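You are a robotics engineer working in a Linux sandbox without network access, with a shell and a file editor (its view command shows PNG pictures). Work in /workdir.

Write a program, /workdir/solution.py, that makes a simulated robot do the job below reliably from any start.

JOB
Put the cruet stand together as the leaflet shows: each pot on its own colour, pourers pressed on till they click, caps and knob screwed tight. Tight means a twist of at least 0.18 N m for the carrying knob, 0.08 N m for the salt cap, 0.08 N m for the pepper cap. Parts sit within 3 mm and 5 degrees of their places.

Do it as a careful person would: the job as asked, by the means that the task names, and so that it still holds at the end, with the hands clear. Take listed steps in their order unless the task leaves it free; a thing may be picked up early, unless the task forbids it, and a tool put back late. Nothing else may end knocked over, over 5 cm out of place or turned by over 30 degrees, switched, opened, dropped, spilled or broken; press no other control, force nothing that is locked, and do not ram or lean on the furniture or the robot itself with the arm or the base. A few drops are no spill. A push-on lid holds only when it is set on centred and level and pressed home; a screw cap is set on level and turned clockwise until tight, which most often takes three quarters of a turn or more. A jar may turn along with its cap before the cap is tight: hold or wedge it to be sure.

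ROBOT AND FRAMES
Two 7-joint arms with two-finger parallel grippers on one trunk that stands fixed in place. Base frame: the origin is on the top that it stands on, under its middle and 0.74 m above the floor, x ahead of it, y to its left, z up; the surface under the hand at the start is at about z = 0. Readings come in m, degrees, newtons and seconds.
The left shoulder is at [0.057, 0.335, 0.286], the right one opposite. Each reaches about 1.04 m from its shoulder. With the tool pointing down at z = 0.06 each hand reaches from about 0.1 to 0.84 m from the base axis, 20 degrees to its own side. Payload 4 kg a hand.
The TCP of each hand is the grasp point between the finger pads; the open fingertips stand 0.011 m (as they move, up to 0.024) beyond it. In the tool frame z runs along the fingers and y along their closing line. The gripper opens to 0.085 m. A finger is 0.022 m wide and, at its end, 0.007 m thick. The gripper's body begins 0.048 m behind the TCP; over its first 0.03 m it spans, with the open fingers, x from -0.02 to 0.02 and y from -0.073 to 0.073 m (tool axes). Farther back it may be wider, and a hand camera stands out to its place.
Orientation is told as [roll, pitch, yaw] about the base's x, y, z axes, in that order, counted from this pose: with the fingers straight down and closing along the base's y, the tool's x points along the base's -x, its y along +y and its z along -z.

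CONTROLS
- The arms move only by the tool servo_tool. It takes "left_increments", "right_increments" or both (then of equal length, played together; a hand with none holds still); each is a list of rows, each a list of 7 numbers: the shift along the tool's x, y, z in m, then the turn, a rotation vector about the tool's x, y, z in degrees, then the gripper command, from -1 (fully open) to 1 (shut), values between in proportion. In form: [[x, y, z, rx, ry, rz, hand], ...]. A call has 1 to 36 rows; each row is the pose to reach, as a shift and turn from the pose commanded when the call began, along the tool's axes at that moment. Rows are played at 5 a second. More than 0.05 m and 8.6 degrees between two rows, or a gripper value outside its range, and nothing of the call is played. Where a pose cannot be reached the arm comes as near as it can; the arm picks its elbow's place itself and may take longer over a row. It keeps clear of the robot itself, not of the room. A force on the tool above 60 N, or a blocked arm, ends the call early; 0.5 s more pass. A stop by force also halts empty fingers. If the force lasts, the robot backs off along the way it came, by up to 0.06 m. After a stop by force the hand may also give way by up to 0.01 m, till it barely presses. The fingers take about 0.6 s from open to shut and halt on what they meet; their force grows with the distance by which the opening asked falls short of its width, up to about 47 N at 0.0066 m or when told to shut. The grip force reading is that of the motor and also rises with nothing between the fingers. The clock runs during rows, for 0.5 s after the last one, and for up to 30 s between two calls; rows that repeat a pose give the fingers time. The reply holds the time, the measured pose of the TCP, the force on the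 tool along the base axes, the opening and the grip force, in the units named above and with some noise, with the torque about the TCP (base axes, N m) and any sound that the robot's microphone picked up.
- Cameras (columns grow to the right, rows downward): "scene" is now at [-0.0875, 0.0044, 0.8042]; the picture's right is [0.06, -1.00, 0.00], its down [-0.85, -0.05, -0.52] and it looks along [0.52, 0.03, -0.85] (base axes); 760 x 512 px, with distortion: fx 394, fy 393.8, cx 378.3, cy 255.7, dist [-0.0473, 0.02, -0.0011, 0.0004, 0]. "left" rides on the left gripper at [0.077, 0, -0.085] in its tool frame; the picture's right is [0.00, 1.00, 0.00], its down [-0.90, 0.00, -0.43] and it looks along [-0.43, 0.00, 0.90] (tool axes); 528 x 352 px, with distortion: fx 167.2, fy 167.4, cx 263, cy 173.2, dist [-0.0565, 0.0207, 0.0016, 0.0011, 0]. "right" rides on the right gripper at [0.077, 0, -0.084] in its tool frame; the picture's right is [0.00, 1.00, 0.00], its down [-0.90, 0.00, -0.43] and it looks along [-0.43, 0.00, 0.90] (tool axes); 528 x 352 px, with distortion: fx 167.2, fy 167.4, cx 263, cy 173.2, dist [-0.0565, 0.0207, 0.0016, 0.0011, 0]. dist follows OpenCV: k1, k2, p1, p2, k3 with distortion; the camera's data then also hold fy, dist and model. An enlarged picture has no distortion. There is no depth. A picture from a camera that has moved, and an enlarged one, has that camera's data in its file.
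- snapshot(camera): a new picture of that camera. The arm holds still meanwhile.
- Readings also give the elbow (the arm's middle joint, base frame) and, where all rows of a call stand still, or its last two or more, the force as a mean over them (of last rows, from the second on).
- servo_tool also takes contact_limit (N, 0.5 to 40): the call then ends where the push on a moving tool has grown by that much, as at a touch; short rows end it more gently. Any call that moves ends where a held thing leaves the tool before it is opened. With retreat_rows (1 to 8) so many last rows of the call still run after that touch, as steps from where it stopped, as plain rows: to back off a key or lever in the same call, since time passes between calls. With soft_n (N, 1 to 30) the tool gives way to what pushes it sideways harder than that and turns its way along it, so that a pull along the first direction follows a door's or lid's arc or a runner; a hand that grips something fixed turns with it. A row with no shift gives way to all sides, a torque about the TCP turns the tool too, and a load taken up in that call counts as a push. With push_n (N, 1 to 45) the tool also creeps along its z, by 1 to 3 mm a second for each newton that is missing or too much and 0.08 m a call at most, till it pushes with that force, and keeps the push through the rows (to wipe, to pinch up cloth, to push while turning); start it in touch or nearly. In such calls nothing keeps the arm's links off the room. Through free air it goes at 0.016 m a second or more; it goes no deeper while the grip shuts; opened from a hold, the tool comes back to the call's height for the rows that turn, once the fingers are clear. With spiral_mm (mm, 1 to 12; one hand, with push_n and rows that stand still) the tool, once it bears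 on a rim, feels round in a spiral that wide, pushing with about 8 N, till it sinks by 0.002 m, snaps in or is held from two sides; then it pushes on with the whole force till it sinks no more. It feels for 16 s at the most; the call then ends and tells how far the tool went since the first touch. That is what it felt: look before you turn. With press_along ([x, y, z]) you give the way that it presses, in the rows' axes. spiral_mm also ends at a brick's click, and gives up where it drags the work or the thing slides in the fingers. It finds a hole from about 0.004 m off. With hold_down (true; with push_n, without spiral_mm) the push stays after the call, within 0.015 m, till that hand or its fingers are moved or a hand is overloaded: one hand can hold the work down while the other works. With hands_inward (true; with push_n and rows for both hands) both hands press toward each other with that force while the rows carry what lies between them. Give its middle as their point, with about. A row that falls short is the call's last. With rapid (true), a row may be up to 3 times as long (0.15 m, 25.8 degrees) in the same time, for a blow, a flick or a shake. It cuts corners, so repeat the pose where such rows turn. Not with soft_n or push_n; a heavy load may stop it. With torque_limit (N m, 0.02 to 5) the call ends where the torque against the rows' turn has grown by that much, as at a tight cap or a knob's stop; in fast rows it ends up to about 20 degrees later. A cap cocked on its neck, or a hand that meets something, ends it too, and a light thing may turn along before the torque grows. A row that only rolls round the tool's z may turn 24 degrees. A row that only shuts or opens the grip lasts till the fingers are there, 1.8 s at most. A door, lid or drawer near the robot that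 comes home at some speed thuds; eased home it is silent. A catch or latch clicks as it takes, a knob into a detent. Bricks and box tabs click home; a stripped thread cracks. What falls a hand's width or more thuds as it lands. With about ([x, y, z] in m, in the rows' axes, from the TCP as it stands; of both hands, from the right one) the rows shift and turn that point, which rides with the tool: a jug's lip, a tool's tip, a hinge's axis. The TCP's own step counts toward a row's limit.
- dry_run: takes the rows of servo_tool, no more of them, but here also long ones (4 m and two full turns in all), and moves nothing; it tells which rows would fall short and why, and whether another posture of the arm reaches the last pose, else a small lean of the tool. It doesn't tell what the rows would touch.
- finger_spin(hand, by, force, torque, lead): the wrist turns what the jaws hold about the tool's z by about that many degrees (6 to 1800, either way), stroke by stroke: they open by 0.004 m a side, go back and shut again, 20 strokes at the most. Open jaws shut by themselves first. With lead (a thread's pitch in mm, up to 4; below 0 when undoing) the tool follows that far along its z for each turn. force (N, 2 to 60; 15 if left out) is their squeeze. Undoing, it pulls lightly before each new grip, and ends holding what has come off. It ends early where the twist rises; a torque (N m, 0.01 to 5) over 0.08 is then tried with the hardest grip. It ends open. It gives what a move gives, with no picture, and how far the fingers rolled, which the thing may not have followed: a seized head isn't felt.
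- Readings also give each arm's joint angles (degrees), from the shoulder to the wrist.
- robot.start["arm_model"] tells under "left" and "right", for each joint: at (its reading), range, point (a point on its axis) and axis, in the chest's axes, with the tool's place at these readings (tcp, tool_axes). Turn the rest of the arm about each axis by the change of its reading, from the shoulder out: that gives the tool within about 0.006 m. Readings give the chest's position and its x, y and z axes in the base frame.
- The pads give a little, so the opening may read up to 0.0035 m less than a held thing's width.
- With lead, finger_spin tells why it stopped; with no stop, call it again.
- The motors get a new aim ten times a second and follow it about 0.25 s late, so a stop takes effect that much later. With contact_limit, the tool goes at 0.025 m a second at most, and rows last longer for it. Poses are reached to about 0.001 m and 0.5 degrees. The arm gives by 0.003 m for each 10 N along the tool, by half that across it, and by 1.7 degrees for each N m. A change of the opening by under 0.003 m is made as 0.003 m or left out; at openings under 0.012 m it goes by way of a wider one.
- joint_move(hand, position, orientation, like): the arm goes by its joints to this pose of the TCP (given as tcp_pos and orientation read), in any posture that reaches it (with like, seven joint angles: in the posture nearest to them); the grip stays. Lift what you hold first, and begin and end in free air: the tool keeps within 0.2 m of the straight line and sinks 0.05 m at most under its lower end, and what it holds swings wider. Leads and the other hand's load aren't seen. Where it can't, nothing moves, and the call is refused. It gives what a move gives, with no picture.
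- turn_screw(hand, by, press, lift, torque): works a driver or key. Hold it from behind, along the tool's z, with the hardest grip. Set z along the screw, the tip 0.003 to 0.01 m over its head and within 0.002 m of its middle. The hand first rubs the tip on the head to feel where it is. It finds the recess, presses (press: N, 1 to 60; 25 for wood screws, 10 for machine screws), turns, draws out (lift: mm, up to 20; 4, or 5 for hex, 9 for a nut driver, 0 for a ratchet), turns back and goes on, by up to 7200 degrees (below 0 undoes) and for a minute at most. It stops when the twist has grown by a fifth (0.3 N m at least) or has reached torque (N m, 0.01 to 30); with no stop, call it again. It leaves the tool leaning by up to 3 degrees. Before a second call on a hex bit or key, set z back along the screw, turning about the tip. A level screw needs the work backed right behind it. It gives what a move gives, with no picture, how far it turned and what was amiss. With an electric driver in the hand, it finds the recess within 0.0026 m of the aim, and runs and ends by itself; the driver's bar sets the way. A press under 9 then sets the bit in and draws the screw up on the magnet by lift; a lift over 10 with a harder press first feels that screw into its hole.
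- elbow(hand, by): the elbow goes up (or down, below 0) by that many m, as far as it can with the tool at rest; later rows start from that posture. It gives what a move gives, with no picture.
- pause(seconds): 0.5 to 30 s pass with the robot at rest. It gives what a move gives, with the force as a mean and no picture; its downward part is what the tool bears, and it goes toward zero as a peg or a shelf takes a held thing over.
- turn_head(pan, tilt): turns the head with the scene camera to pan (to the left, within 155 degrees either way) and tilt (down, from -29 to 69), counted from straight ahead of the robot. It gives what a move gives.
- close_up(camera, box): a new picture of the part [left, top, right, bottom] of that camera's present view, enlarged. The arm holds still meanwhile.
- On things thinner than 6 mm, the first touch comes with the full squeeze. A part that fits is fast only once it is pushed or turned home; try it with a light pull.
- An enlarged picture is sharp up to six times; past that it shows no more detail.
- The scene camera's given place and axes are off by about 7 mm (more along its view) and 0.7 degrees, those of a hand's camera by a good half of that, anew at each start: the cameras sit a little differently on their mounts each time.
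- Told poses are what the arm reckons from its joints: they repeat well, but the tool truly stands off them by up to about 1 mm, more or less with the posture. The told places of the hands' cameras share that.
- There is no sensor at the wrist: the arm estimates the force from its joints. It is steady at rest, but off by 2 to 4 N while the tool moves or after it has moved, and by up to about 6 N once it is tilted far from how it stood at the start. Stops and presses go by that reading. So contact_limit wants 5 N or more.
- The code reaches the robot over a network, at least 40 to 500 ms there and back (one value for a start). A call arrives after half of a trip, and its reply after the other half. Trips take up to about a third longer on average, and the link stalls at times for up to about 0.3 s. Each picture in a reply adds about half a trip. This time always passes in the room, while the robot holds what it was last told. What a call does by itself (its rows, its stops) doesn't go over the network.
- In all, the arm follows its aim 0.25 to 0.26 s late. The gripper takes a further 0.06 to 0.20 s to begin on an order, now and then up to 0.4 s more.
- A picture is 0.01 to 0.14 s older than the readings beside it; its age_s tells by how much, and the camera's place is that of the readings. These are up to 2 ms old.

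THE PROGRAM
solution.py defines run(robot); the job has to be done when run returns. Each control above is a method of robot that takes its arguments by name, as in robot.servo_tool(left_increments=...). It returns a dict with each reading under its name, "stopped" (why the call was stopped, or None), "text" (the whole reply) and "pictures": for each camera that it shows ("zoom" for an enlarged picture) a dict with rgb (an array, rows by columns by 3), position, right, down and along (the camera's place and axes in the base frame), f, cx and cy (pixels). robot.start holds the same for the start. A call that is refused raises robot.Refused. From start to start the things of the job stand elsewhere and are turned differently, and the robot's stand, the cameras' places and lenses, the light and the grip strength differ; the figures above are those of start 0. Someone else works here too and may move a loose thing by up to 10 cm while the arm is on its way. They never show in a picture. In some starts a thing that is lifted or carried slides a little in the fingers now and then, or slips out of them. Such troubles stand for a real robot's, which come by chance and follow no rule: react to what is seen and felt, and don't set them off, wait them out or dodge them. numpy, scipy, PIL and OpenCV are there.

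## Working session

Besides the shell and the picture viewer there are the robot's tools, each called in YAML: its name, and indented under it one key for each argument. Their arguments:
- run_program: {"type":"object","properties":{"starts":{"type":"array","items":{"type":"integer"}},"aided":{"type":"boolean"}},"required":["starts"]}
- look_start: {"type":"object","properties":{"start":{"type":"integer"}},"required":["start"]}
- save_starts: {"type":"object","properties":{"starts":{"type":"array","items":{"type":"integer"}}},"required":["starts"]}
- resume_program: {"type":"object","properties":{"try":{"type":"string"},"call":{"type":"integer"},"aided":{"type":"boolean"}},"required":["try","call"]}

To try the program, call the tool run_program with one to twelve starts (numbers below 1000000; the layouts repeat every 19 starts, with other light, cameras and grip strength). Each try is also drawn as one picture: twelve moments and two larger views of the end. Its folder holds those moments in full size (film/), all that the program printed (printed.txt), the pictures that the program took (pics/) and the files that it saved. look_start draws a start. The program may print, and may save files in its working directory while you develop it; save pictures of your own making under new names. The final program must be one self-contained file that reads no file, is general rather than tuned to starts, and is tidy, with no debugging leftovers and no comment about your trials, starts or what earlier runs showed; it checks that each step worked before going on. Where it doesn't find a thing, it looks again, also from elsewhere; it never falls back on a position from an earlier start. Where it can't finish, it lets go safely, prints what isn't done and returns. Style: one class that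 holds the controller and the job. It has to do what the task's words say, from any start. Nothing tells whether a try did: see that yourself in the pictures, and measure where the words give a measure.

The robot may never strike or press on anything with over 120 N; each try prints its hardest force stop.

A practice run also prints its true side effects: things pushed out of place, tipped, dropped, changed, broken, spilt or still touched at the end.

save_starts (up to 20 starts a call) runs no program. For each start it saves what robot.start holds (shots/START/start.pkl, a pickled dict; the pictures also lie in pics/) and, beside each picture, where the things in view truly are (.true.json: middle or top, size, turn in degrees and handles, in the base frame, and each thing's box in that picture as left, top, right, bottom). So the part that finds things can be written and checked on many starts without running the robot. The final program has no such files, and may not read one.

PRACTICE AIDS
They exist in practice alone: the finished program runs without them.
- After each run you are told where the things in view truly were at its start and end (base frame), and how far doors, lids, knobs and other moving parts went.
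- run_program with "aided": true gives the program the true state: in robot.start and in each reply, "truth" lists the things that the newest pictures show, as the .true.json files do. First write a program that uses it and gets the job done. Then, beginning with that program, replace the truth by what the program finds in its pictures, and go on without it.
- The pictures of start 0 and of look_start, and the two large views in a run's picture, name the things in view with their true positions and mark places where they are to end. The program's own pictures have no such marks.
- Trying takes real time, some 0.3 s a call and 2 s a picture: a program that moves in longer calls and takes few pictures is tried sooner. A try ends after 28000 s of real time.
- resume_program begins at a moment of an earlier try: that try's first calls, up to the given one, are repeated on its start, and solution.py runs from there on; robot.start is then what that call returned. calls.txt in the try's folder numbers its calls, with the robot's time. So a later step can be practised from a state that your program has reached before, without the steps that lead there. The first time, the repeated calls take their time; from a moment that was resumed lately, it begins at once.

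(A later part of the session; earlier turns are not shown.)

```bash
cd /workdir && ls && ls dev && wc -l dev/core.py dev/wrap.py && sed -n 1,420p dev/core.py
```

```text
dev
pics
runs
shots
solution.py
start0
__pycache__
base.py
core.py
data.py
ex.py
last.sh
m1.py
m2.py
mo.py
mont.py
off.py
t1.py
t2.py
t3.py
t4.py
t5.py
t6.py
vi.py
vis.py
wrap.py
 1103 dev/core.py
   60 dev/wrap.py
 1163 total
"""Put the cruet stand together, step by step as its leaflet shows.

Parts are found by matching their outlines to the edges in a picture, and are
seated by touch.  A hand's pose is [x, y, z, heading, lean]: the heading is the
direction in which its camera stands out, and the lean tips the hand that way.
A thing's pose is [x, y, z, roll, pitch, yaw] of the middle of its underside.
Lengths are in metres, except in the tables, which are in millimetres.
"""
from types import SimpleNamespace

import cv2
import numpy as np
from scipy.ndimage import maximum_filter
from scipy.optimize import least_squares
from scipy.spatial.transform import Rotation

MM = 1e-3
UP = np.array([0.0, 0.0, 1.0])
SIDES = {"left": 1, "right": -1}
WIDE_OPEN = 0.085
UPPER_ARM, FOREARM, WRIST = 0.4208, 0.3143, 0.3095
FLOORS = np.array([0.0, 0.004])  # the table and a tray
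WORK_MIDDLE, WORK_REACH = np.array([0.45, 0.02, 0.004]), 0.48
OVER_PARTS, OVER_STAND, PARKED = 0.13, 0.188, 0.36  # heights that clear them


def kind(profile, bore=0, grip=0, shift=0, width=0, leans=(0,), meets=0, rests=0, seat=None):
    """An upright round thing.

    profile: (radius, height) from the bottom up; bore: radius of its mouth.
    grip, shift, width: height of the fingertips on it, its offset along the
    pads, and its width there.  meets, rests, seat: height of its underside
    where it first meets the stand, when it is set on, and when it is fast.
    """
    return SimpleNamespace(
        profile=np.array(profile) * MM, bore=bore * MM, grip=grip * MM, shift=shift * MM,
        width=width * MM, leans=leans, meets=meets * MM, rests=rests * MM,
        seat=(rests if seat is None else seat) * MM)


PLATE = kind([(18, 0), (18, 16)], grip=12.8, shift=-4.4, width=24, leans=(28,), meets=157, rests=30)
SLEEVE = kind([(9, 0), (9, 100)], 4.3, grip=78, width=18, meets=157, rests=46)
KNOB = kind([(12.5, 0), (12.5, 11), (15, 14), (15, 23), (13.3, 27), (7, 30.3), (0, 30.5)],
            grip=12, width=30, meets=157, rests=152, seat=146)
CRUET = kind([(24, 0), (24, 66), (20.5, 78), (15.5, 86), (12.3, 94), (12.3, 100), (7.8, 100),
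              (7.8, 110)], 5.8, grip=92, width=24.5, meets=34, rests=6)
POURER = kind([(13, 0), (13, 15), (3.5, 18), (2.5, 38)], 1.5,
              grip=3, width=26, meets=116, rests=107, seat=106)
SHAKER = kind([(17, 0), (17, 51.5), (12, 51.5), (12, 60)], 10,
              grip=39, width=34, leans=(20, 15), meets=34, rests=6)
CAP = kind([(17, 0), (17, 10.7), (12, 12.5), (0, 14)],
           grip=4, shift=4, width=34, leans=(20, 15), meets=66, rests=62, seat=58)
BOTTLE = kind([(17, 0), (17, 56), (14.5, 62), (7.3, 70), (7.3, 86)],
              grip=42, width=34, leans=(0, 15), meets=34, rests=6)
POT = kind([(17, 0), (17, 60), (15, 66), (11, 70.5), (0, 73)], 2,
           grip=42, width=34, leans=(0, 15), meets=34, rests=6)
POST = kind([(3, 52), (3, 157)])
PEDESTAL = kind([(16, 6), (16, 30), (11, 30), (11, 46), (3, 46), (3, 157)])
SLAB = kind([(26, 0), (26, 34)])

# The coloured spots of the foot: place, radius, and radius of the plate's hole over it.
SPOTS = {"green": (-46, 32, 21.8, 24.5), "red": (46, 32, 21.8, 24.5),
         "orange": (-79, -36, 14.8, 17.5), "white": (-27, -36, 14.8, 17.5),
         "black": (27, -36, 14.8, 17.5), "blue": (79, -36, 14.8, 17.5)}

# Ranges of hue, saturation, and brightness against the surroundings.
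COLOURS = {"green": ((48, 150), (0.3, 1), (0, 1.3)), "red": ((-25, 22), (0.45, 1), (0, 1.3)),
           "orange": ((15, 42), (0.6, 1), (0, 1.3)), "blue": ((195, 260), (0.25, 1), (0, 1.3)),
           "brown": ((15, 45), (0.38, 0.8), (0, 0.95)), "white": ((-60, 300), (0, 0.42), (0.62, 9)),
           "black": ((-60, 300), (0, 0.55), (0, 0.6))}

# The parts in the leaflet's order: kind, colour, and the part that it goes onto.
PARTS = {name: SimpleNamespace(kind=shape, colour=colour, onto=onto) for name, shape, colour, onto in [
    ("holder plate", PLATE, "black", None),
    ("handle sleeve", SLEEVE, "brown", None),
    ("carrying knob", KNOB, "brown", "handle sleeve"),
    ("oil cruet", CRUET, "green", None),
    ("vinegar cruet", CRUET, "red", None),
    ("oil pourer", POURER, "green", "oil cruet"),
    ("vinegar pourer", POURER, "red", "vinegar cruet"),
    ("salt shaker", SHAKER, "white", None),
    ("pepper shaker", SHAKER, "black", None),
    ("salt cap", CAP, "white", "salt shaker"),
    ("pepper cap", CAP, "black", "pepper shaker"),
    ("piri-piri bottle", BOTTLE, "orange", None),
    ("toothpick pot", POT, "blue", None)]}

KNOB_TWIST, CAP_TWIST = 0.26, 0.11  # N m, with a margin over the 0.18 and 0.08 asked for
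CAP_SWEEP = 35  # degrees to either side that the hand turns a cap beside the handle
TRIM_SPREAD = np.array([0.005] * 3 + [0.01] * 3)  # how far a camera may sit off its told pose
SURE = 0.3  # share of an outline that has to lie on edges


def turn(degrees):
    return Rotation.from_euler("z", degrees, degrees=True).as_matrix()


def unit(vectors):
    return vectors / np.maximum(np.linalg.norm(vectors, axis=-1, keepdims=True), 1e-12)


def nearest_angle(angle, near):
    return near + (angle - near + 180) % 360 - 180


def tool_axes(heading, lean, roll=0):
    rotation = Rotation.from_euler("xyz", [roll, -lean, heading - 180], degrees=True)
    return rotation.as_matrix() * [-1, 1, -1]


def fingertip(opening):
    """How far the fingertips stand beyond the TCP."""
    return np.interp(opening, [0, 0.02, 0.035, 0.05, 0.06, 0.07, 0.085],
                     [0.024, 0.0236, 0.0225, 0.0205, 0.0185, 0.016, 0.011])


def hand_boxes(opening):
    """Boxes round the fingers, the gripper and its camera: two corners each, in the tool frame."""
    y, z = opening / 2 / MM, fingertip(opening) / MM
    finger = np.array([[(-11, y, z - 38), (11, y + 7, z)],
                       [(-9, y + 7, z - 44), (9, y + 14, z - 6)],
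                       [(-15, y, z - 66), (15, y + 35, z - 42)],
                       [(-19, 0, -88), (19, 68, z - 66)]])
    body = [[(-38, -16, -160), (38, 16, -92)], [(-28, -28, -160), (28, 28, -90)],
            [(-16, -38, -160), (16, 38, -88)], [(-54, -17, -124), (-28, 17, -84)],
            [(38, -12, -128), (66, 12, -104)], [(64, -22, -116), (92, 22, -81)]]
    return np.sort(np.vstack([finger, finger * [1, -1, 1], body]), axis=1) * MM


def ring(x, y, z, radius, gap=0.003):
    """A level circle as an outline: rows of a point and the tangent there."""
    angle = np.linspace(0, 2 * np.pi, max(8, int(2 * np.pi * radius / gap)), endpoint=False)
    cos, sin = np.cos(angle), np.sin(angle)
    return np.c_[x + radius * cos, y + radius * sin, z + 0 * cos, -sin, cos, 0 * cos]


def box_around(middle, half, low, high):
    return np.array([[middle[0] + i * half, middle[1] + j * half, z]
                     for i in (-1, 1) for j in (-1, 1) for z in (low, high)])


def placed(pose, outline):
    """The points and tangents of an outline with its thing at that pose."""
    axes = Rotation.from_euler("xyz", pose[3:6], degrees=True).as_matrix()
    return pose[:3] + outline[:, :3] @ axes.T, outline[:, 3:] @ axes.T


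def foot_marks(gap=0.003):
    return np.vstack([ring(x * MM, y * MM, 0.006, r * MM, gap) for x, y, r, _ in SPOTS.values()])


def plate_marks():
    """The upper edges of the plate and its holes, with the wood to the left of each."""
    marks = [ring(x * MM, y * MM, 0.004, r * MM) * [1, 1, 1, -1, -1, 1] for x, y, _, r in SPOTS.values()]
    for side, (half, away) in enumerate([(0.092, 0.063), (0.051, 0.104)] * 2):
        edge = np.array([[t, -away, 0.004, 1, 0, 0] for t in np.arange(-half, half, 0.003)])
        marks.append(np.hstack(placed(np.array([0, 0, 0, 0, 0, 90 * side]), edge)))
    return np.vstack(marks)


def behind(points, eye, shape, margin):
    """Which points a round thing at the origin hides from the eye."""
    radii, heights = shape.profile.T
    levels = np.r_[np.arange(heights[0], heights[-1], 0.002), heights[1:] - 1e-6]
    radii = np.interp(levels, heights + 1e-9 * np.arange(len(heights)), radii) + margin
    share = (levels - points[:, 2:]) / (eye[2] - points[:, 2:])
    crossing = points[:, None, :2] + share[..., None] * (eye - points)[:, None, :2]
    return ((share > 1e-4) & (share < 1) & (np.linalg.norm(crossing, axis=2) < radii)).any(1)


def surface(shape, gap):
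    """Radius, height and outward normal at even steps along a profile, smoothed over gentle bends."""
    steps = np.diff(shape.profile, axis=0)
    slope = np.arctan2(steps[:, 1], steps[:, 0])
    bend = np.diff(np.r_[0, slope, np.pi])
    curved = np.r_[0, steps[:, 0] != 0, 0]
    gentle = np.where(np.abs(bend) > 0.7, 0, bend) / np.maximum(curved[1:] + curved[:-1], 1)
    run = np.r_[0, np.cumsum(np.linalg.norm(steps, axis=1))]
    along = np.arange(gap / 2, run[-1], gap)
    i = np.searchsorted(run, along) - 1
    share = (along - run[i]) / np.diff(run)[i]
    angle = slope[i] + curved[i + 1] * (gentle[i + 1] * share - gentle[i] * (1 - share))
    radius, height = (shape.profile[i] + share[:, None] * steps[i]).T
    return radius, height, np.sin(angle), -np.cos(angle), shape.profile[np.abs(bend) > 0.7]


def round_outline(shape, eye, gap=0.002):
    """The rims and the silhouette that a round thing at the origin shows to the eye."""
    radius, height, outward, upward, rims = surface(shape, 0.0001)
    lines = [ring(0, 0, z, r, gap) for r, z in [*rims, (shape.bore, shape.profile[-1, 1])] if r > 0]
    grazing = (radius - upward * (eye[2] - height) / outward) / max(np.hypot(*eye[:2]), 1e-6)
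    on = np.abs(grazing) < 1
    for side in (-1, 1) if on.any() else ():
        angle = np.arctan2(eye[1], eye[0]) + side * np.arccos(grazing[on])
        spoke = np.c_[np.cos(angle), np.sin(angle)]
        points = np.c_[radius[on, None] * spoke, height[on]]
        normals = np.c_[outward[on, None] * spoke, upward[on]]
        run = np.cumsum(np.linalg.norm(np.cross(np.diff(points, axis=0), unit(eye)), axis=1))
        even = np.unique((np.r_[0, run] / gap + 0.5).astype(int), return_index=True)[1][1:]
        lines.append(np.c_[points, unit(np.cross(normals, eye - points))][even])
    outline = np.vstack(lines)
    return outline[~behind(outline[:, :3], eye, shape, -0.0004)]


def grain(image, faint=4.0):
    """The direction of the edge at each pixel as a doubled angle, fading where the edge is faint."""
    gx, gy = (cv2.Sobel(image, -1, *axis, scale=1 / 8) for axis in ((1, 0), (0, 1)))
    xx, yy, xy = (gx * gx).sum(2), (gy * gy).sum(2), (gx * gy).sum(2)
    return np.dstack([xx - yy, 2 * xy]) / (xx + yy + faint ** 2)[..., None]


def doubled(directions):
    x, y = directions[..., 0], directions[..., 1]
    return np.stack([x * x - y * y, 2 * x * y], -1)


def sample(image, pixels):
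    return cv2.remap(image, pixels.astype(np.float32), None, cv2.INTER_LINEAR)


class CruetStand:
    """Drives the robot and does the job.  A step that goes wrong raises RuntimeError."""

    def __init__(self, robot):
        self.robot = robot
        self.readings = dict(robot.start)
        self.lenses = dict(robot.start["pictures"])
        self.trims = {camera: np.zeros(6) for camera in self.lenses}
        self.openings = dict.fromkeys(SIDES, WIDE_OPEN)
        self.shoulders, self.mounts = {}, {}
        for hand in SIDES:
            self.shoulders[hand] = np.add(robot.start["arm_model"][hand]["point"][1],
                                          robot.start["chest position"])
            position, axes = self.tool(hand)
            eye, eye_axes = self.told_camera(self.lenses[hand])
            self.mounts[hand] = axes.T @ (eye - position), axes.T @ eye_axes
        self.sounds = []
        self.stand = None  # pose of the foot
        self.loose = {}  # poses of the parts that lie about
        self.held = None  # the part in a hand, and how it sits there
        self.set_on = []  # parts on the stand
        self.done = []  # those of them that are fast and checked
        self.bad_headings = []  # from which the present part was not seen or not reached

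    # ------------------------------------------------------------------ moving

    def call(self, control, **arguments):
        try:
            reply = getattr(self.robot, control)(**arguments)
        except self.robot.Refused as refusal:
            raise RuntimeError(f"{control} was refused: {refusal}") from refusal
        self.readings.update(reply)
        self.sounds += [line for line in reply["text"].splitlines() if line.startswith("heard")]
        return reply

    def tool(self, hand):
        roll, pitch, yaw = self.readings[hand + "_orientation"]
        return np.array(self.readings[hand + "_tcp_pos"]), tool_axes(yaw + 180, -pitch, roll)

    def bearing(self, hand, point):
        """The heading at which the wrist is in the middle of its range."""
        x, y = point[:2] - self.shoulders[hand][:2]
        return np.degrees(np.arctan2(y, x))

    def pose(self, hand):
        position = self.tool(hand)[0]
        _, pitch, yaw = self.readings[hand + "_orientation"]
        wound = self.bearing(hand, position) - SIDES[hand] * self.readings[hand + "_joint angles"][6]
        return np.r_[position, nearest_angle(yaw + 180, wound), -pitch]

    def play(self, hand, poses, **options):
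        """Play poses as rows, and tell why they were stopped, if they were."""
        position, axes = self.tool(hand)
        rows = [[*(axes.T @ (pose[:3] - position)),
                 *Rotation.from_matrix(axes.T @ tool_axes(*pose[3:])).as_rotvec(degrees=True),
                 1 - 2 * self.openings[hand] / WIDE_OPEN] for pose in poses]
        if "push_n" in options:
            options["press_along"] = (axes.T @ -UP).tolist()
        reply = self.call("servo_tool", **{hand + "_increments": np.array(rows).tolist()}, **options)
        if "out of reach" in reply["text"]:
            raise RuntimeError(f"the {hand} hand is out of reach")
        return reply["stopped"]

    def follow(self, hand, corners, step=0.03, **options):
        poses = [self.pose(hand)]
        for corner in corners:
            way = corner - poses[-1]
            count = int(max(np.linalg.norm(way[:3]) / step, np.linalg.norm(way[3:]) / 7.5)) + 1
            poses += list(np.linspace(poses[-1], corner, count + 1)[1:])
        poses = poses[1:] + poses[-1:]
        for first in range(0, len(poses), 22):
            stopped = self.play(hand, poses[first:first + 22], **options)
            if stopped:
                return stopped
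        return None

    def move(self, hand, *corners):
        """Move through free air."""
        stopped = self.follow(hand, corners)
        if stopped and not self.held:
            stopped = "left the tool" not in stopped or self.follow(hand, corners[-1:])
        if stopped:
            raise RuntimeError(f"the {hand} hand was stopped on its way")

    def lower(self, hand, goal, limit=6):
        """Go to the goal gently, till something bears the hand; tell how far above it that was."""
        while True:
            before = self.pose(hand)[2]
            stopped = self.follow(hand, [goal], step=0.004, contact_limit=limit)
            if not stopped or before - self.pose(hand)[2] < 0.0015:
                return self.pose(hand)[2] - goal[2]

    def grip(self, hand, opening):
        self.openings[hand] = opening
        self.play(hand, [self.pose(hand)] * 2)
        return self.readings[hand + "_grip_width"]

    def ceiling(self, hand, pose):
        """The pose, lowered as far as it takes to keep it in reach."""
        line = pose[:3] - WRIST * tool_axes(*pose[3:])[:, 2] - self.shoulders[hand]
        highest = np.sqrt(max((UPPER_ARM + FOREARM - 0.008) ** 2 - line[:2] @ line[:2], 0))
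        return pose - np.r_[0, 0, max(line[2] - highest, 0), 0, 0]

    def travel(self, hand, goal, hanging=0.028):
        """Go up, across and down, so high that what hangs under the TCP clears everything."""
        for other in set(SIDES) - {hand}:
            self.park(other)
        start = self.pose(hand)
        across = np.linspace(start, goal, int(np.linalg.norm(goal[:2] - start[:2]) / 0.028) + 2)
        across[:, 2] = max(OVER_STAND + hanging, start[2], goal[2])
        across = [self.ceiling(hand, pose) for pose in across]
        if min(pose[2] for pose in across) < OVER_PARTS + hanging - 0.01:
            raise RuntimeError(f"the {hand} hand cannot stay high enough on its way")
        self.move(hand, across[0], *across, across[-1], self.ceiling(hand, goal))

    def park(self, hand):
        """Bring the hand to its own side, out of the way and out of the scene camera's view."""
        start, goal = self.pose(hand), np.array([0.45, 0.42 * SIDES[hand], PARKED, 0, 0])
        if np.linalg.norm(start[:3] - goal[:3]) > 0.02:
            raised = np.r_[start[:2], PARKED, start[3:]]
            inward = np.r_[self.shoulders[hand][:2] + 0.45 * unit(start[:2] - self.shoulders[hand][:2]),
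                           PARKED, start[3], 0]
            way = [raised] if self.ceiling(hand, raised)[2] == PARKED else np.linspace(raised, inward, 8)
            way = [self.ceiling(hand, pose) for pose in way]
            self.move(hand, way[0], *way, goal)

    def take_posture(self):
        """Bring both arms to the side, elbows up and wrists in the middle of their range."""
        for hand in SIDES:
            self.move(hand, self.pose(hand) * [1, 1, 0, 1, 1] + [0, 0, PARKED + 0.02, 0, 0])
        for hand, side in SIDES.items():
            self.call("joint_move", hand=hand, position=[0.45, 0.42 * side, PARKED + 0.015],
                      orientation=[0, 0, 180], like=[-25, 15, -15, 80, 5, 85, 10])

    # ---------------------------------------------------------------- planning

    def seat(self, name):
        """The pose that a part has on the stand."""
        part = PARTS[name]
        x, y = (0, 0) if part.kind in (PLATE, SLEEVE, KNOB) else SPOTS[part.colour][:2]
        return self.stand + np.r_[turn(self.stand[5]) @ [x * MM, y * MM, part.kind.seat], 0, 0, 0]

    def things(self, without=None):
        """Kind and place of everything that is known to stand about."""
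        poses = {**self.loose, **{name: self.seat(name) for name in self.set_on}}
        found = [(PARTS[name].kind, pose[:3]) for name, pose in poses.items() if name != without]
        return found + ([(PEDESTAL, self.stand[:3])] if without != "post" else [])

    @staticmethod
    def hold(shape, lean):
        """Where the underside of a part is in the tool frame when it is held as meant."""
        tips = np.array([shape.shift, 0, fingertip(shape.width)])
        return tips - tool_axes(0, lean).T @ UP * shape.grip

    @staticmethod
    def hand_pose(place, heading, lean, hold):
        return np.r_[place[:3] - tool_axes(heading, lean) @ hold, heading, lean]

    def strain(self, hand, pose):
        """Grows past 1 as a pose comes to the end of what the arm can do."""
        along = tool_axes(*pose[3:])[:, 2]
        line = pose[:3] - WRIST * along - self.shoulders[hand]
        span = np.linalg.norm(line)
        droop = np.arccos(np.clip((FOREARM ** 2 + span ** 2 - UPPER_ARM ** 2) / (2 * FOREARM * span), -1, 1))
        slope = np.arcsin(line[2] / span) - droop
        bent = np.degrees(np.arccos(np.r_[np.cos(slope) * unit(line[:2]), np.sin(slope)] @ along))
        wound = abs(pose[3] - self.bearing(hand, pose))
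        excess = [(span - 0.722) / 0.006, (0.28 - span) / 0.01, (bent - 114) / 3, (wound - 140) / 6]
        return np.exp(np.minimum(excess, 30)).sum() + 0.03 * (wound / 90) ** 2 + 0.1 * span

    def crowding(self, poses, opening, name):
        """For each pose: grows past 1 as the hand, coming down to it, nears anything but that part."""
        points = np.vstack([np.stack(np.meshgrid(*[np.linspace(a, b, int((b - a) / 0.009) + 2)
                                                   for a, b in box.T]), -1).reshape(-1, 3)
                            for box in hand_boxes(opening)])
        points = np.array([pose[:3] + points @ tool_axes(*pose[3:]).T for pose in poses])
        slab = [(SLAB, self.stand[:3] + turn(self.stand[5]) @ [x, y, 0])
                for x in np.linspace(-0.084, 0.084, 6) for y in (-0.043, 0.043)]
        cost = np.zeros(len(poses))
        for shape, place in self.things(without=name) + slab:
            if np.linalg.norm(place[:2] - poses[0][:2]) < 0.19:
                aside = np.linalg.norm(points[..., :2] - place[:2], axis=2)[..., None] - shape.profile[:, 0]
                above = points[..., 2:] - place[2] - shape.profile[:, 1]
                gap = np.where(above < 0, aside, np.hypot(np.maximum(aside, 0), above)).min((1, 2))
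                cost += 2 * np.exp(-gap / 0.003)
        return cost

    def rate_headings(self, hand, name, place, lean, on_stand):
        """Headings from which to take a part at a place or to bring it there, and the cost of each."""
        shape = PARTS[name].kind
        bearing = self.bearing(hand, place)
        headings = nearest_angle(place[5] + np.array([0, 180]), bearing) if shape is PLATE \
            else bearing + np.arange(-150, 151, 5)
        poses = [self.hand_pose(place, heading, lean, self.hold(shape, lean)) for heading in headings]
        lift = np.r_[0, 0, (OVER_STAND if on_stand else OVER_PARTS) - place[2], 0, 0]
        cost = np.array([self.strain(hand, pose) + self.strain(hand, pose + lift) for pose in poses])
        if shape is not PLATE:
            below = np.r_[place[:2], shape.rests] if on_stand else place
            cost += self.crowding([self.hand_pose(below, heading, lean, self.hold(shape, lean))
                                   for heading in headings], shape.width + (0.007 if on_stand else 0.012), name)
```

```bash
cd /workdir && sed -n 420,800p dev/core.py
```

```text
                                   for heading in headings], shape.width + (0.007 if on_stand else 0.012), name)
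        for heading in () if on_stand else self.bad_headings:
            cost += np.exp(-(np.sin(np.radians(headings - heading)) / 0.6) ** 2)
        return headings, cost

    def plan(self, name):
        """The hand, its lean and the heading with which a part is best taken and brought to its seat."""
        shape, options = PARTS[name].kind, []
        for hand in SIDES:
            for rank, lean in enumerate(shape.leans):
                headings, taking = self.rate_headings(hand, name, self.loose[name], lean, False)
                _, bringing = self.rate_headings(hand, name, self.seat(name), lean, True)
                cost = taking + (bringing if shape is PLATE else bringing.min()) + 0.1 * rank
                options.append((cost.min(), hand, lean, headings[cost.argmin()]))
        return min(options)[1:]

    # ------------------------------------------------------------------ seeing

    @staticmethod
    def told_camera(picture):
        axes = np.array([picture["right"], picture["down"], picture["along"]]).T
        return np.array(picture["position"]), Rotation.from_matrix(axes).as_matrix()

    def look(self, camera, points):
        """An enlarged picture that holds those points."""
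        lens, tool = self.lenses[camera], self.tool(camera) if camera in SIDES else None
        if tool:
            eye, axes = tool[0] + tool[1] @ self.mounts[camera][0], tool[1] @ self.mounts[camera][1]
        else:
            eye, axes = self.told_camera(lens)
        rays = (points - eye) @ axes - self.trims[camera][:3]
        rays = rays[:, :2] / np.maximum(rays[:, 2:], 0.01)
        square = np.minimum((rays ** 2).sum(1, keepdims=True), 3)
        rays *= 1 + lens["dist"][0] * square + lens["dist"][1] * square ** 2
        pixels, size = rays * lens["f"] + [lens["cx"], lens["cy"]], np.array(lens["rgb"].shape[1::-1])
        low, high = np.clip(pixels.min(0), 0, size), np.clip(pixels.max(0), 0, size)
        half = np.maximum((high - low) / 2, size / 12)
        middle = np.clip((low + high) / 2, half, size - half)
        box = [int(edge) for edge in np.r_[middle - half, middle + half]]
        picture = self.call("close_up", camera=camera, box=box)["pictures"]["zoom"]
        image = cv2.GaussianBlur(picture["rgb"].astype(np.float32), (0, 0), 0.8)
        origin, axes = self.told_camera(picture)
        return SimpleNamespace(
            camera=camera, image=image, grain=grain(image), origin=origin, axes=axes, f=picture["f"],
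            centre=np.array([picture["cx"], picture["cy"]]), tool=tool,
            opening=self.readings.get(camera + "_grip_width"))

    def look_at(self, camera, name, pose, margin=0.012):
        radii, heights = PARTS[name].kind.profile.T
        half = 0.11 if PARTS[name].kind is PLATE else radii.max()
        return self.look(camera, box_around(pose, half + margin, pose[2], pose[2] + heights[-1]))

    def overview(self):
        for hand in SIDES:
            self.park(hand)
        return self.look("scene", box_around(WORK_MIDDLE, WORK_REACH, 0, 0.05).clip([0.08, -1, 0], 0.84))

    def eye(self, view):
        return view.origin + view.axes @ self.trims[view.camera][:3]

    def project(self, view, points, trim=None):
        trim = self.trims[view.camera] if trim is None else trim
        rays = ((points - view.origin) @ view.axes - trim[:3]) @ Rotation.from_rotvec(trim[3:]).as_matrix()
        return view.centre + view.f * rays[..., :2] / np.maximum(rays[..., 2:], 1e-3)

    def pixels_and_normals(self, view, points, tangents):
        pixels = self.project(view, points)
        along = unit(self.project(view, points + 1e-4 * tangents) - pixels)
        return pixels, np.stack([along[..., 1], -along[..., 0]], -1)

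    @staticmethod
    def in_picture(view, pixels):
        return ((pixels > 3) & (pixels < np.array(view.image.shape[1::-1]) - 4)).all(-1)

    def in_sight(self, view, points, name):
        """Which points of that part are in the picture and hidden by no other part and no finger."""
        eye, others = self.eye(view), self.things(without=name)
        if self.held and self.held.name != name:
            others.append((PARTS[self.held.name].kind, self.held_place()))
        seen = self.in_picture(view, self.project(view, points))
        for shape, place in others:
            seen &= ~behind(points - place, eye - place, shape, 0.001)
        if view.tool:
            start, ends = (eye - view.tool[0]) @ view.tool[1], (points - view.tool[0]) @ view.tool[1]
            boxes = hand_boxes(view.opening)[:8] + np.array([-0.001, 0.001])[:, None]
            shares = (boxes - start) / (ends - start + 1e-12)[:, None, None]
            enters, leaves = shares.min(2).max(2), shares.max(2).min(2)
            seen &= ~((enters < leaves) & (enters < 1) & (leaves > 0)).any(1)
        return seen

    def outline(self, view, name, pose):
        """What the view should show of a part, of the "foot" or of its "post", in that thing's frame."""
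        eye = Rotation.from_euler("xyz", pose[3:], degrees=True).inv().apply(self.eye(view) - pose[:3])
        if name in ("foot", "post"):
            outline = round_outline(POST, eye)
            outline = outline[outline[:, 2] > 0.053]
            if name == "foot":
                marks = foot_marks()
                outline = np.vstack([outline, marks[~behind(marks[:, :3], eye, PEDESTAL, 0.001)]])
            name = "post"
        elif PARTS[name].kind is PLATE:
            marks = plate_marks()
            facing = (np.cross(marks[:, 3:], UP) * (eye - marks[:, :3])).sum(1) > 0
            outline = np.vstack([marks, marks[facing] - [0, 0, 0.004, 0, 0, 0]])
            outline = outline[~behind(outline[:, :3], eye, PLATE, 0.001)]
        else:
            outline = round_outline(PARTS[name].kind, eye)
        return outline[self.in_sight(view, placed(pose, outline)[0], name)]

    @staticmethod
    def edges(view, pixels, normals, span):
        """The likeliest edge within so many pixels along each normal, and how well it agrees."""
        steps = np.arange(-span - 1, span + 1.01, 0.5)
        lines = pixels[:, None] + steps[:, None] * normals[:, None]
        colours = sample(view.image, lines)
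        contrast = np.linalg.norm(colours[:, 2:] - colours[:, :-2], axis=2)
        before, here, after = contrast[:, :-2], contrast[:, 1:-1], contrast[:, 2:]
        agreement = (sample(view.grain, lines[:, 2:-2]) * doubled(normals)[:, None]).sum(2).clip(0)
        agreement *= (here >= before) & (here >= after)
        merit = agreement * np.sqrt(here) * np.exp(-(steps[2:-2] / span) ** 2)
        at = np.arange(len(pixels)), merit.argmax(1)
        nudge = (before[at] - after[at]) / np.minimum(before[at] - 2 * here[at] + after[at], -1e-6)
        return pixels + (steps[at[1] + 2] + 0.25 * nudge.clip(-1, 1))[:, None] * normals, agreement[at]

    def fit(self, views, name, pose, spread, spans=(5, 3, 2), trim_spread=(0,) * 6):
        """Draw a thing's outline onto the edges in the views.

        The pose, and the trim of the first view's camera, give by about their spreads.
        Returns the pose and the least share of the outline that lies on edges in a view.
        """
        camera = views[0].camera
        start, spread = np.r_[pose, self.trims[camera]], np.r_[spread, trim_spread]
        free = np.diag(spread)[spread > 0]
        change = np.zeros(len(free))

        def misses(change):
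            state = start + change @ free
            return [((self.project(view, placed(state, outline)[0], state[6:]) - edge) * normals).sum(1)
                    for view, outline, normals, edge, _ in matches]

        for span in spans:
            pose, matches = (start + change @ free)[:6], []
            for view in views:
                outline = self.outline(view, name, pose)
                if len(outline) < 12:
                    return pose, 0.0
                pixels, normals = self.pixels_and_normals(view, *placed(pose, outline))
                matches.append((view, outline, normals, *self.edges(view, pixels, normals, span)))
            agreement = np.concatenate([match[4] for match in matches])
            for _ in range(3):
                miss = np.concatenate(misses(change))
                slopes = np.array([np.concatenate(misses(change + 1e-4 * step)) - miss
                                   for step in np.eye(len(free))]) / 1e-4
                weighted = slopes * agreement / (1 + (miss / (0.3 * span)) ** 2) ** 2
                change -= np.linalg.solve(weighted @ slopes.T + np.eye(len(free)), weighted @ miss + change)
            self.trims[camera] = (start + change @ free)[6:]
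        support = [np.mean((np.abs(miss) < 1.2) * match[4]) for miss, match in zip(misses(change), matches)]
        return (start + change @ free)[:6], min(support)

    def colour_is(self, view, colour, points, around):
        """Whether those points have that colour, seen against the ones around."""
        medians = []
        for group in (points, around):
            pixels = self.project(view, group)
            pixels = pixels[self.in_picture(view, pixels)]
            if not len(pixels):
                return False
            medians.append(np.median(sample(view.image, pixels[None])[0], axis=0))
        hue, saturation, _ = cv2.cvtColor(medians[0][None, None], cv2.COLOR_RGB2HSV)[0, 0]
        values = nearest_angle(hue, 120), saturation, medians[0].sum() / max(medians[1].sum(), 1)
        return all(low <= value <= high for value, (low, high) in zip(values, COLOURS[colour]))

    def looks_like(self, view, name, pose):
        """Whether a thing at that pose has the colours of that part."""
        if name == "foot":
            discs = [(colour, placed(pose, ring(SPOTS[colour][0] * MM, SPOTS[colour][1] * MM, 0.006, 0.012))[0])
                     for colour in ("green", "red", "blue")]
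            return sum(self.colour_is(view, colour, disc, disc * 0 + pose[:3]) for colour, disc in discs) >= 2
        shape, eye = PARTS[name].kind, self.eye(view) - pose[:3]
        if shape is PLATE:
            return self.colour_is(view, "black", pose[:3] + ring(0, 0, 0.014, 0.009)[:, :3],
                                  pose[:3] + ring(0, 0, 0.004, 0.06)[:, :3])
        radius, height, outward, upward, _ = surface(shape, 0.002)
        spokes = ring(0, 0, 0, 1, np.pi / 8)[:, None, :3]
        points = (radius[:, None] * spokes + height[:, None] * UP).reshape(-1, 3)
        normals = (outward[:, None] * spokes + upward[:, None] * UP).reshape(-1, 3)
        weight = (normals * unit(eye - points)).sum(1).clip(0) ** 2 * np.hypot(*points[:, :2].T)
        weight = np.cumsum(weight * ~behind(points, eye, shape, -0.0004))
        points = points[np.searchsorted(weight, np.linspace(0.01, 0.99, 40) * weight[-1])]
        around = ring(0, 0, 0, radius.max() + 0.015)[:, :3]
        around = around[~behind(around, eye, shape, 0.002)]
        return self.colour_is(view, PARTS[name].colour, pose[:3] + points, pose[:3] + around)

    def search_round(self, view, shape, middle, reach):
        """The poses near the middle at which the edges run most like that kind's outline."""
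        eye = self.eye(view)
        distance = np.linalg.norm(eye - middle[:3])
        cell = np.clip(1.5 * distance / view.f, 0.001, 0.002)
        blocks = int(np.ceil(reach / (16 * cell)))
        steps = (np.arange(32 * blocks) - 16 * blocks + 0.5) * cell
        grid = middle[:3] + np.dstack([*np.meshgrid(steps, steps), np.zeros((len(steps),) * 2)])
        field = cv2.GaussianBlur(view.grain, (0, 0), 0.4 * cell * view.f / distance)
        score = np.zeros(grid.shape[:2])
        for i, j in np.ndindex(blocks, blocks):
            block = np.s_[32 * i:32 * i + 32, 32 * j:32 * j + 32]
            places = grid[block].reshape(-1, 3)
            outline = round_outline(shape, eye - places.mean(0), 0.004)
            _, normals = self.pixels_and_normals(view, places.mean(0) + outline[:, :3], outline[:, 3:])
            found = sample(field, self.project(view, places[:, None] + outline[:, :3]))
            score[block] = (found * doubled(normals)).sum(2).mean(1).reshape(32, 32)
        peaks = (score == maximum_filter(score, 7)) & (score > 0.2)
        return [np.r_[place, 0, 0, 0] for place in grid[peaks][np.argsort(-score[peaks])[:30]]]

    def search_flat(self, view, marks, middle, reach, yaws, cell=0.0015):
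        """The poses near the middle at which the edges run most like those level marks."""
        half = int(np.linalg.norm(marks[:, :2], axis=1).max() / cell) + 2
        steps = np.arange(-int(reach / cell) - half, int(reach / cell) + half + 1) * cell
        grid = middle[:3] + np.dstack([*np.meshgrid(steps, steps), np.full((len(steps),) * 2, marks[0, 2])])
        pixels = self.project(view, grid)
        blur = 0.4 * cell * view.f / np.linalg.norm(self.eye(view) - middle[:3])
        field = grain(sample(cv2.GaussianBlur(view.image, (0, 0), blur), pixels), 6.0)
        field *= cv2.erode(self.in_picture(view, pixels).astype(np.uint8), None)[..., None]
        score = best_yaw = np.zeros((len(steps) - 2 * half,) * 2)
        for yaw in yaws:
            points, tangents = placed(np.r_[np.zeros(5), yaw], marks)
            columns, rows = np.rint(points[:, :2] / cell).astype(int).T + half
            pattern = np.zeros((2 * half + 1, 2 * half + 1, 2), np.float32)
            pattern[rows, columns] = -doubled(tangents)
            match = cv2.matchTemplate(field, pattern, cv2.TM_CCORR)
            score, best_yaw = np.maximum(score, match), np.where(match > score, yaw, best_yaw)
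        peaks = (score == maximum_filter(score, 9)) & (score > 0)
        return [np.r_[place[:2], middle[2], 0, 0, yaw] for _, place, yaw in sorted(
            zip(score[peaks], grid[half:-half, half:-half][peaks], best_yaw[peaks]), key=lambda peak: -peak[0])[:5]]

    def candidates(self, view, name, middle, reach):
        """Likely poses of a thing near the middle, the best first.  A middle without a yaw leaves it open."""
        if name == "foot" or PARTS[name].kind is PLATE:
            yaws = np.arange(0, 360, 2) if len(middle) == 3 else middle[5] + np.arange(-8, 9, 2)
            poses = self.search_flat(view, foot_marks() if name == "foot" else plate_marks(), middle, reach, yaws)
        else:
            poses = self.search_round(view, PARTS[name].kind, middle, reach)
        return [pose for pose in poses if self.looks_like(view, name, pose)][:3]

    def spot(self, view, name, middle, reach):
        """The pose of a thing near the middle and its support, or None and 0 if it is not seen there."""
        spread = [0.004, 0.004, 0, 0, 0, 3 if name in ("foot", "holder plate") else 0]
        fits = [self.fit([view], name, pose, spread) for pose in self.candidates(view, name, middle, reach)]
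        return max([fit for fit in fits if fit[1] > SURE], key=lambda fit: fit[1], default=(None, 0))

    def search(self, view, name, middle, reach):
        """Look for a thing in a wide view, and make sure of it in enlarged ones."""
        fits = [(None, 0)]
        for pose in self.candidates(view, name, middle, reach):
            close = self.look_at(view.camera, "holder plate" if name == "foot" else name, pose, 0.02)
            fits.append(self.spot(close, name, pose, 0.012))
            if fits[-1][1] > 0.55:
                break
        return max(fits, key=lambda fit: fit[1])[0]

    def find(self, name, height):
        """Look for a thing from the head and, failing that, from the hands over the table."""
        pose = self.search(self.overview(), name, np.r_[WORK_MIDDLE[:2], height], WORK_REACH)
        places = [(0.5, 0), (0.5, -0.25), (0.6, -0.2), (0.3, 0.1), (0.5, 0.25), (0.45, 0.4)]
        for x, y in places:
            if pose is None:
                hand, middle = "left" if y > 0.15 else "right", np.array([x, y, height])
                self.travel(hand, np.r_[x, y, 0.32, self.bearing(hand, middle), 0])
                pose = self.search(self.look(hand, box_around(middle, 0.22, 0, 0.1)), name, middle, 0.2)
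        if pose is None:
            raise RuntimeError(f"the {name} is not to be seen")
        return pose

    def survey(self):
        """Note where the loose parts stand, as far as the head sees them."""
        view = self.overview()
        for name in PARTS:
            if name not in self.set_on:
                pose = self.search(view, name, WORK_MIDDLE, WORK_REACH)
                if pose is not None:
                    self.loose[name] = pose

    def calibrate(self, camera, views, poses):
        """Correct a camera's pose so that its views, which put the foot at those poses, agree on it."""
        marks, single = foot_marks(0.02), [0.005, 0.005, 0.005, 1, 1, 3]
        seen = [self.project(view, placed(self.fit([view], "foot", pose, single)[0], marks)[0])
                for view, pose in zip(views, poses)]
        spread = np.array([0.005, 0.005, 0, 0, 0, 3]) * (camera in SIDES)

        def misses(change):
            points, trim = placed(self.stand + change[:6] * spread, marks)[0], change[6:] * TRIM_SPREAD
            return np.r_[np.ravel([self.project(view, points, trim) for view in views]) - np.ravel(seen), change]

        change = least_squares(misses, np.zeros(12)).x
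        self.trims[camera] = change[6:] * TRIM_SPREAD
        self.stand, support = self.fit(views, "foot", self.stand + change[:6] * spread, spread,
                                       (4, 3, 2), TRIM_SPREAD)
        if support < SURE:
            raise RuntimeError(f"the views of the {camera} camera do not agree on the foot")

    def look_at_foot(self, camera, reach):
        corners = [[i * 0.108, j * 0.06, 0] for i in (-1, 1) for j in (-1, 1)] + [[0, 0, 0.16]]
        view = self.look(camera, np.vstack([box_around(corner, reach / 2, corner[2], corner[2]) for corner
                                            in self.stand[:3] + corners @ turn(self.stand[5]).T]))
        pose, _ = self.spot(view, "foot", self.stand, reach)
        if pose is None:
            raise RuntimeError("the foot is not where it was")
        return view, pose

    def calibrate_hand(self, hand):
        """Look at the foot from all round and from two heights."""
        self.stand = self.find("foot", 0)
        self.openings[hand] = WIDE_OPEN
        views, poses = [], []
        for wound, lean, height, aside in [(0, 0, 0.33, 0), (90, 20, 0.27, 0), (125, 0, 0.22, 0.06),
                                           (45, 0, 0.22, -0.06), (-45, 0, 0.22, 0.06),
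                                           (-125, 0, 0.22, -0.06), (-90, 20, 0.27, 0)]:
            heading = self.bearing(hand, self.stand) + wound
            offset = turn(heading) @ [0.8 * height * np.tan(np.radians(lean)), aside, height]
            goal = np.r_[self.stand[:3] + offset, heading, lean]
            while self.strain(hand, goal) > 0.8:
                goal[:2] -= 0.01 * unit(goal[:2] - self.shoulders[hand][:2])
            self.travel(hand, goal)
            view, pose = self.look_at_foot(hand, 0.02 if views else 0.045)
            views.append(view)
            poses.append(pose)
            self.stand = np.mean(poses, axis=0)
        self.calibrate(hand, views, poses)

    def calibrate_head(self):
        for hand in SIDES:
            self.park(hand)
        view, pose = self.look_at_foot("scene", 0.05)
        self.calibrate("scene", [view], [pose])

    def track_stand(self, camera):
        """Find the stand where it was or, if it has been moved, nearby."""
        name, height = ("holder plate", PLATE.seat) if self.set_on else ("foot", 0)
        near = self.stand + [0, 0, height, 0, 0, 0]
        pose, support = self.fit([self.look_at(camera, "holder plate", near, 0.005)], name, near,
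                                 [0.003, 0.003, 0, 0, 0, 2], (6, 3, 2))
        if support < SURE:
            wide = self.look(camera, box_around(near, 0.24, height, height))
            fits = [self.fit([wide], name, pose, [0.003, 0.003, 0, 0, 0, 2]) for pose in self.search_flat(
                wide, plate_marks() if self.set_on else foot_marks(), near, 0.13, near[5] + np.arange(-40, 41, 2))]
            pose, support = max(fits, key=lambda fit: fit[1], default=(near, 0))
        if support < SURE:
            raise RuntimeError("the stand is not to be seen")
        moved = np.linalg.norm(pose[:2] - self.stand[:2]) > 0.006
        self.stand = pose * [1, 1, 0, 1, 1, 1]
        return moved

    # ---------------------------------------------------------------- handling

    def held_place(self):
        position, axes = self.tool(self.held.hand)
        return position + axes @ self.held.hold

    def look_from_above(self, hand, name):
        """Look straight down on a part, note where it and its neighbours are now, and return the view."""
        for _ in range(3):
            place = self.loose[name]
            bearing = self.bearing(hand, place)
            outward = np.degrees(np.arctan2(*(place - self.stand)[1::-1]))
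            heading = np.clip(nearest_angle(outward, bearing), bearing - 115, bearing + 115)
            self.travel(hand, np.r_[place[:2] - turn(heading)[:2, 0] * 0.06, 0.22, heading, 0])
            wide = self.look(hand, box_around(place, 0.15, 0, 0.05))
            for other in set(PARTS) - set(self.set_on) - {name, "holder plate"}:
                if np.linalg.norm(self.loose.get(other, place)[:2] - place[:2]) < 0.2:
                    pose, support = self.spot(wide, other, np.r_[place[:2], FLOORS[1]], 0.14)
                    if support > 0.5:
                        self.loose[other] = pose
            view = self.look_at(hand, name, place, 0.02)
            pose, _ = self.spot(view, name, place, 0.015)
            if pose is not None:
                self.loose[name] = pose
                return view
            pose = self.search(wide, name, place[:3], 0.14)
            self.loose[name] = self.find(name, FLOORS[1]) if pose is None else pose
        raise RuntimeError(f"the {name} is not seen from above")

    def pick(self, name):
```

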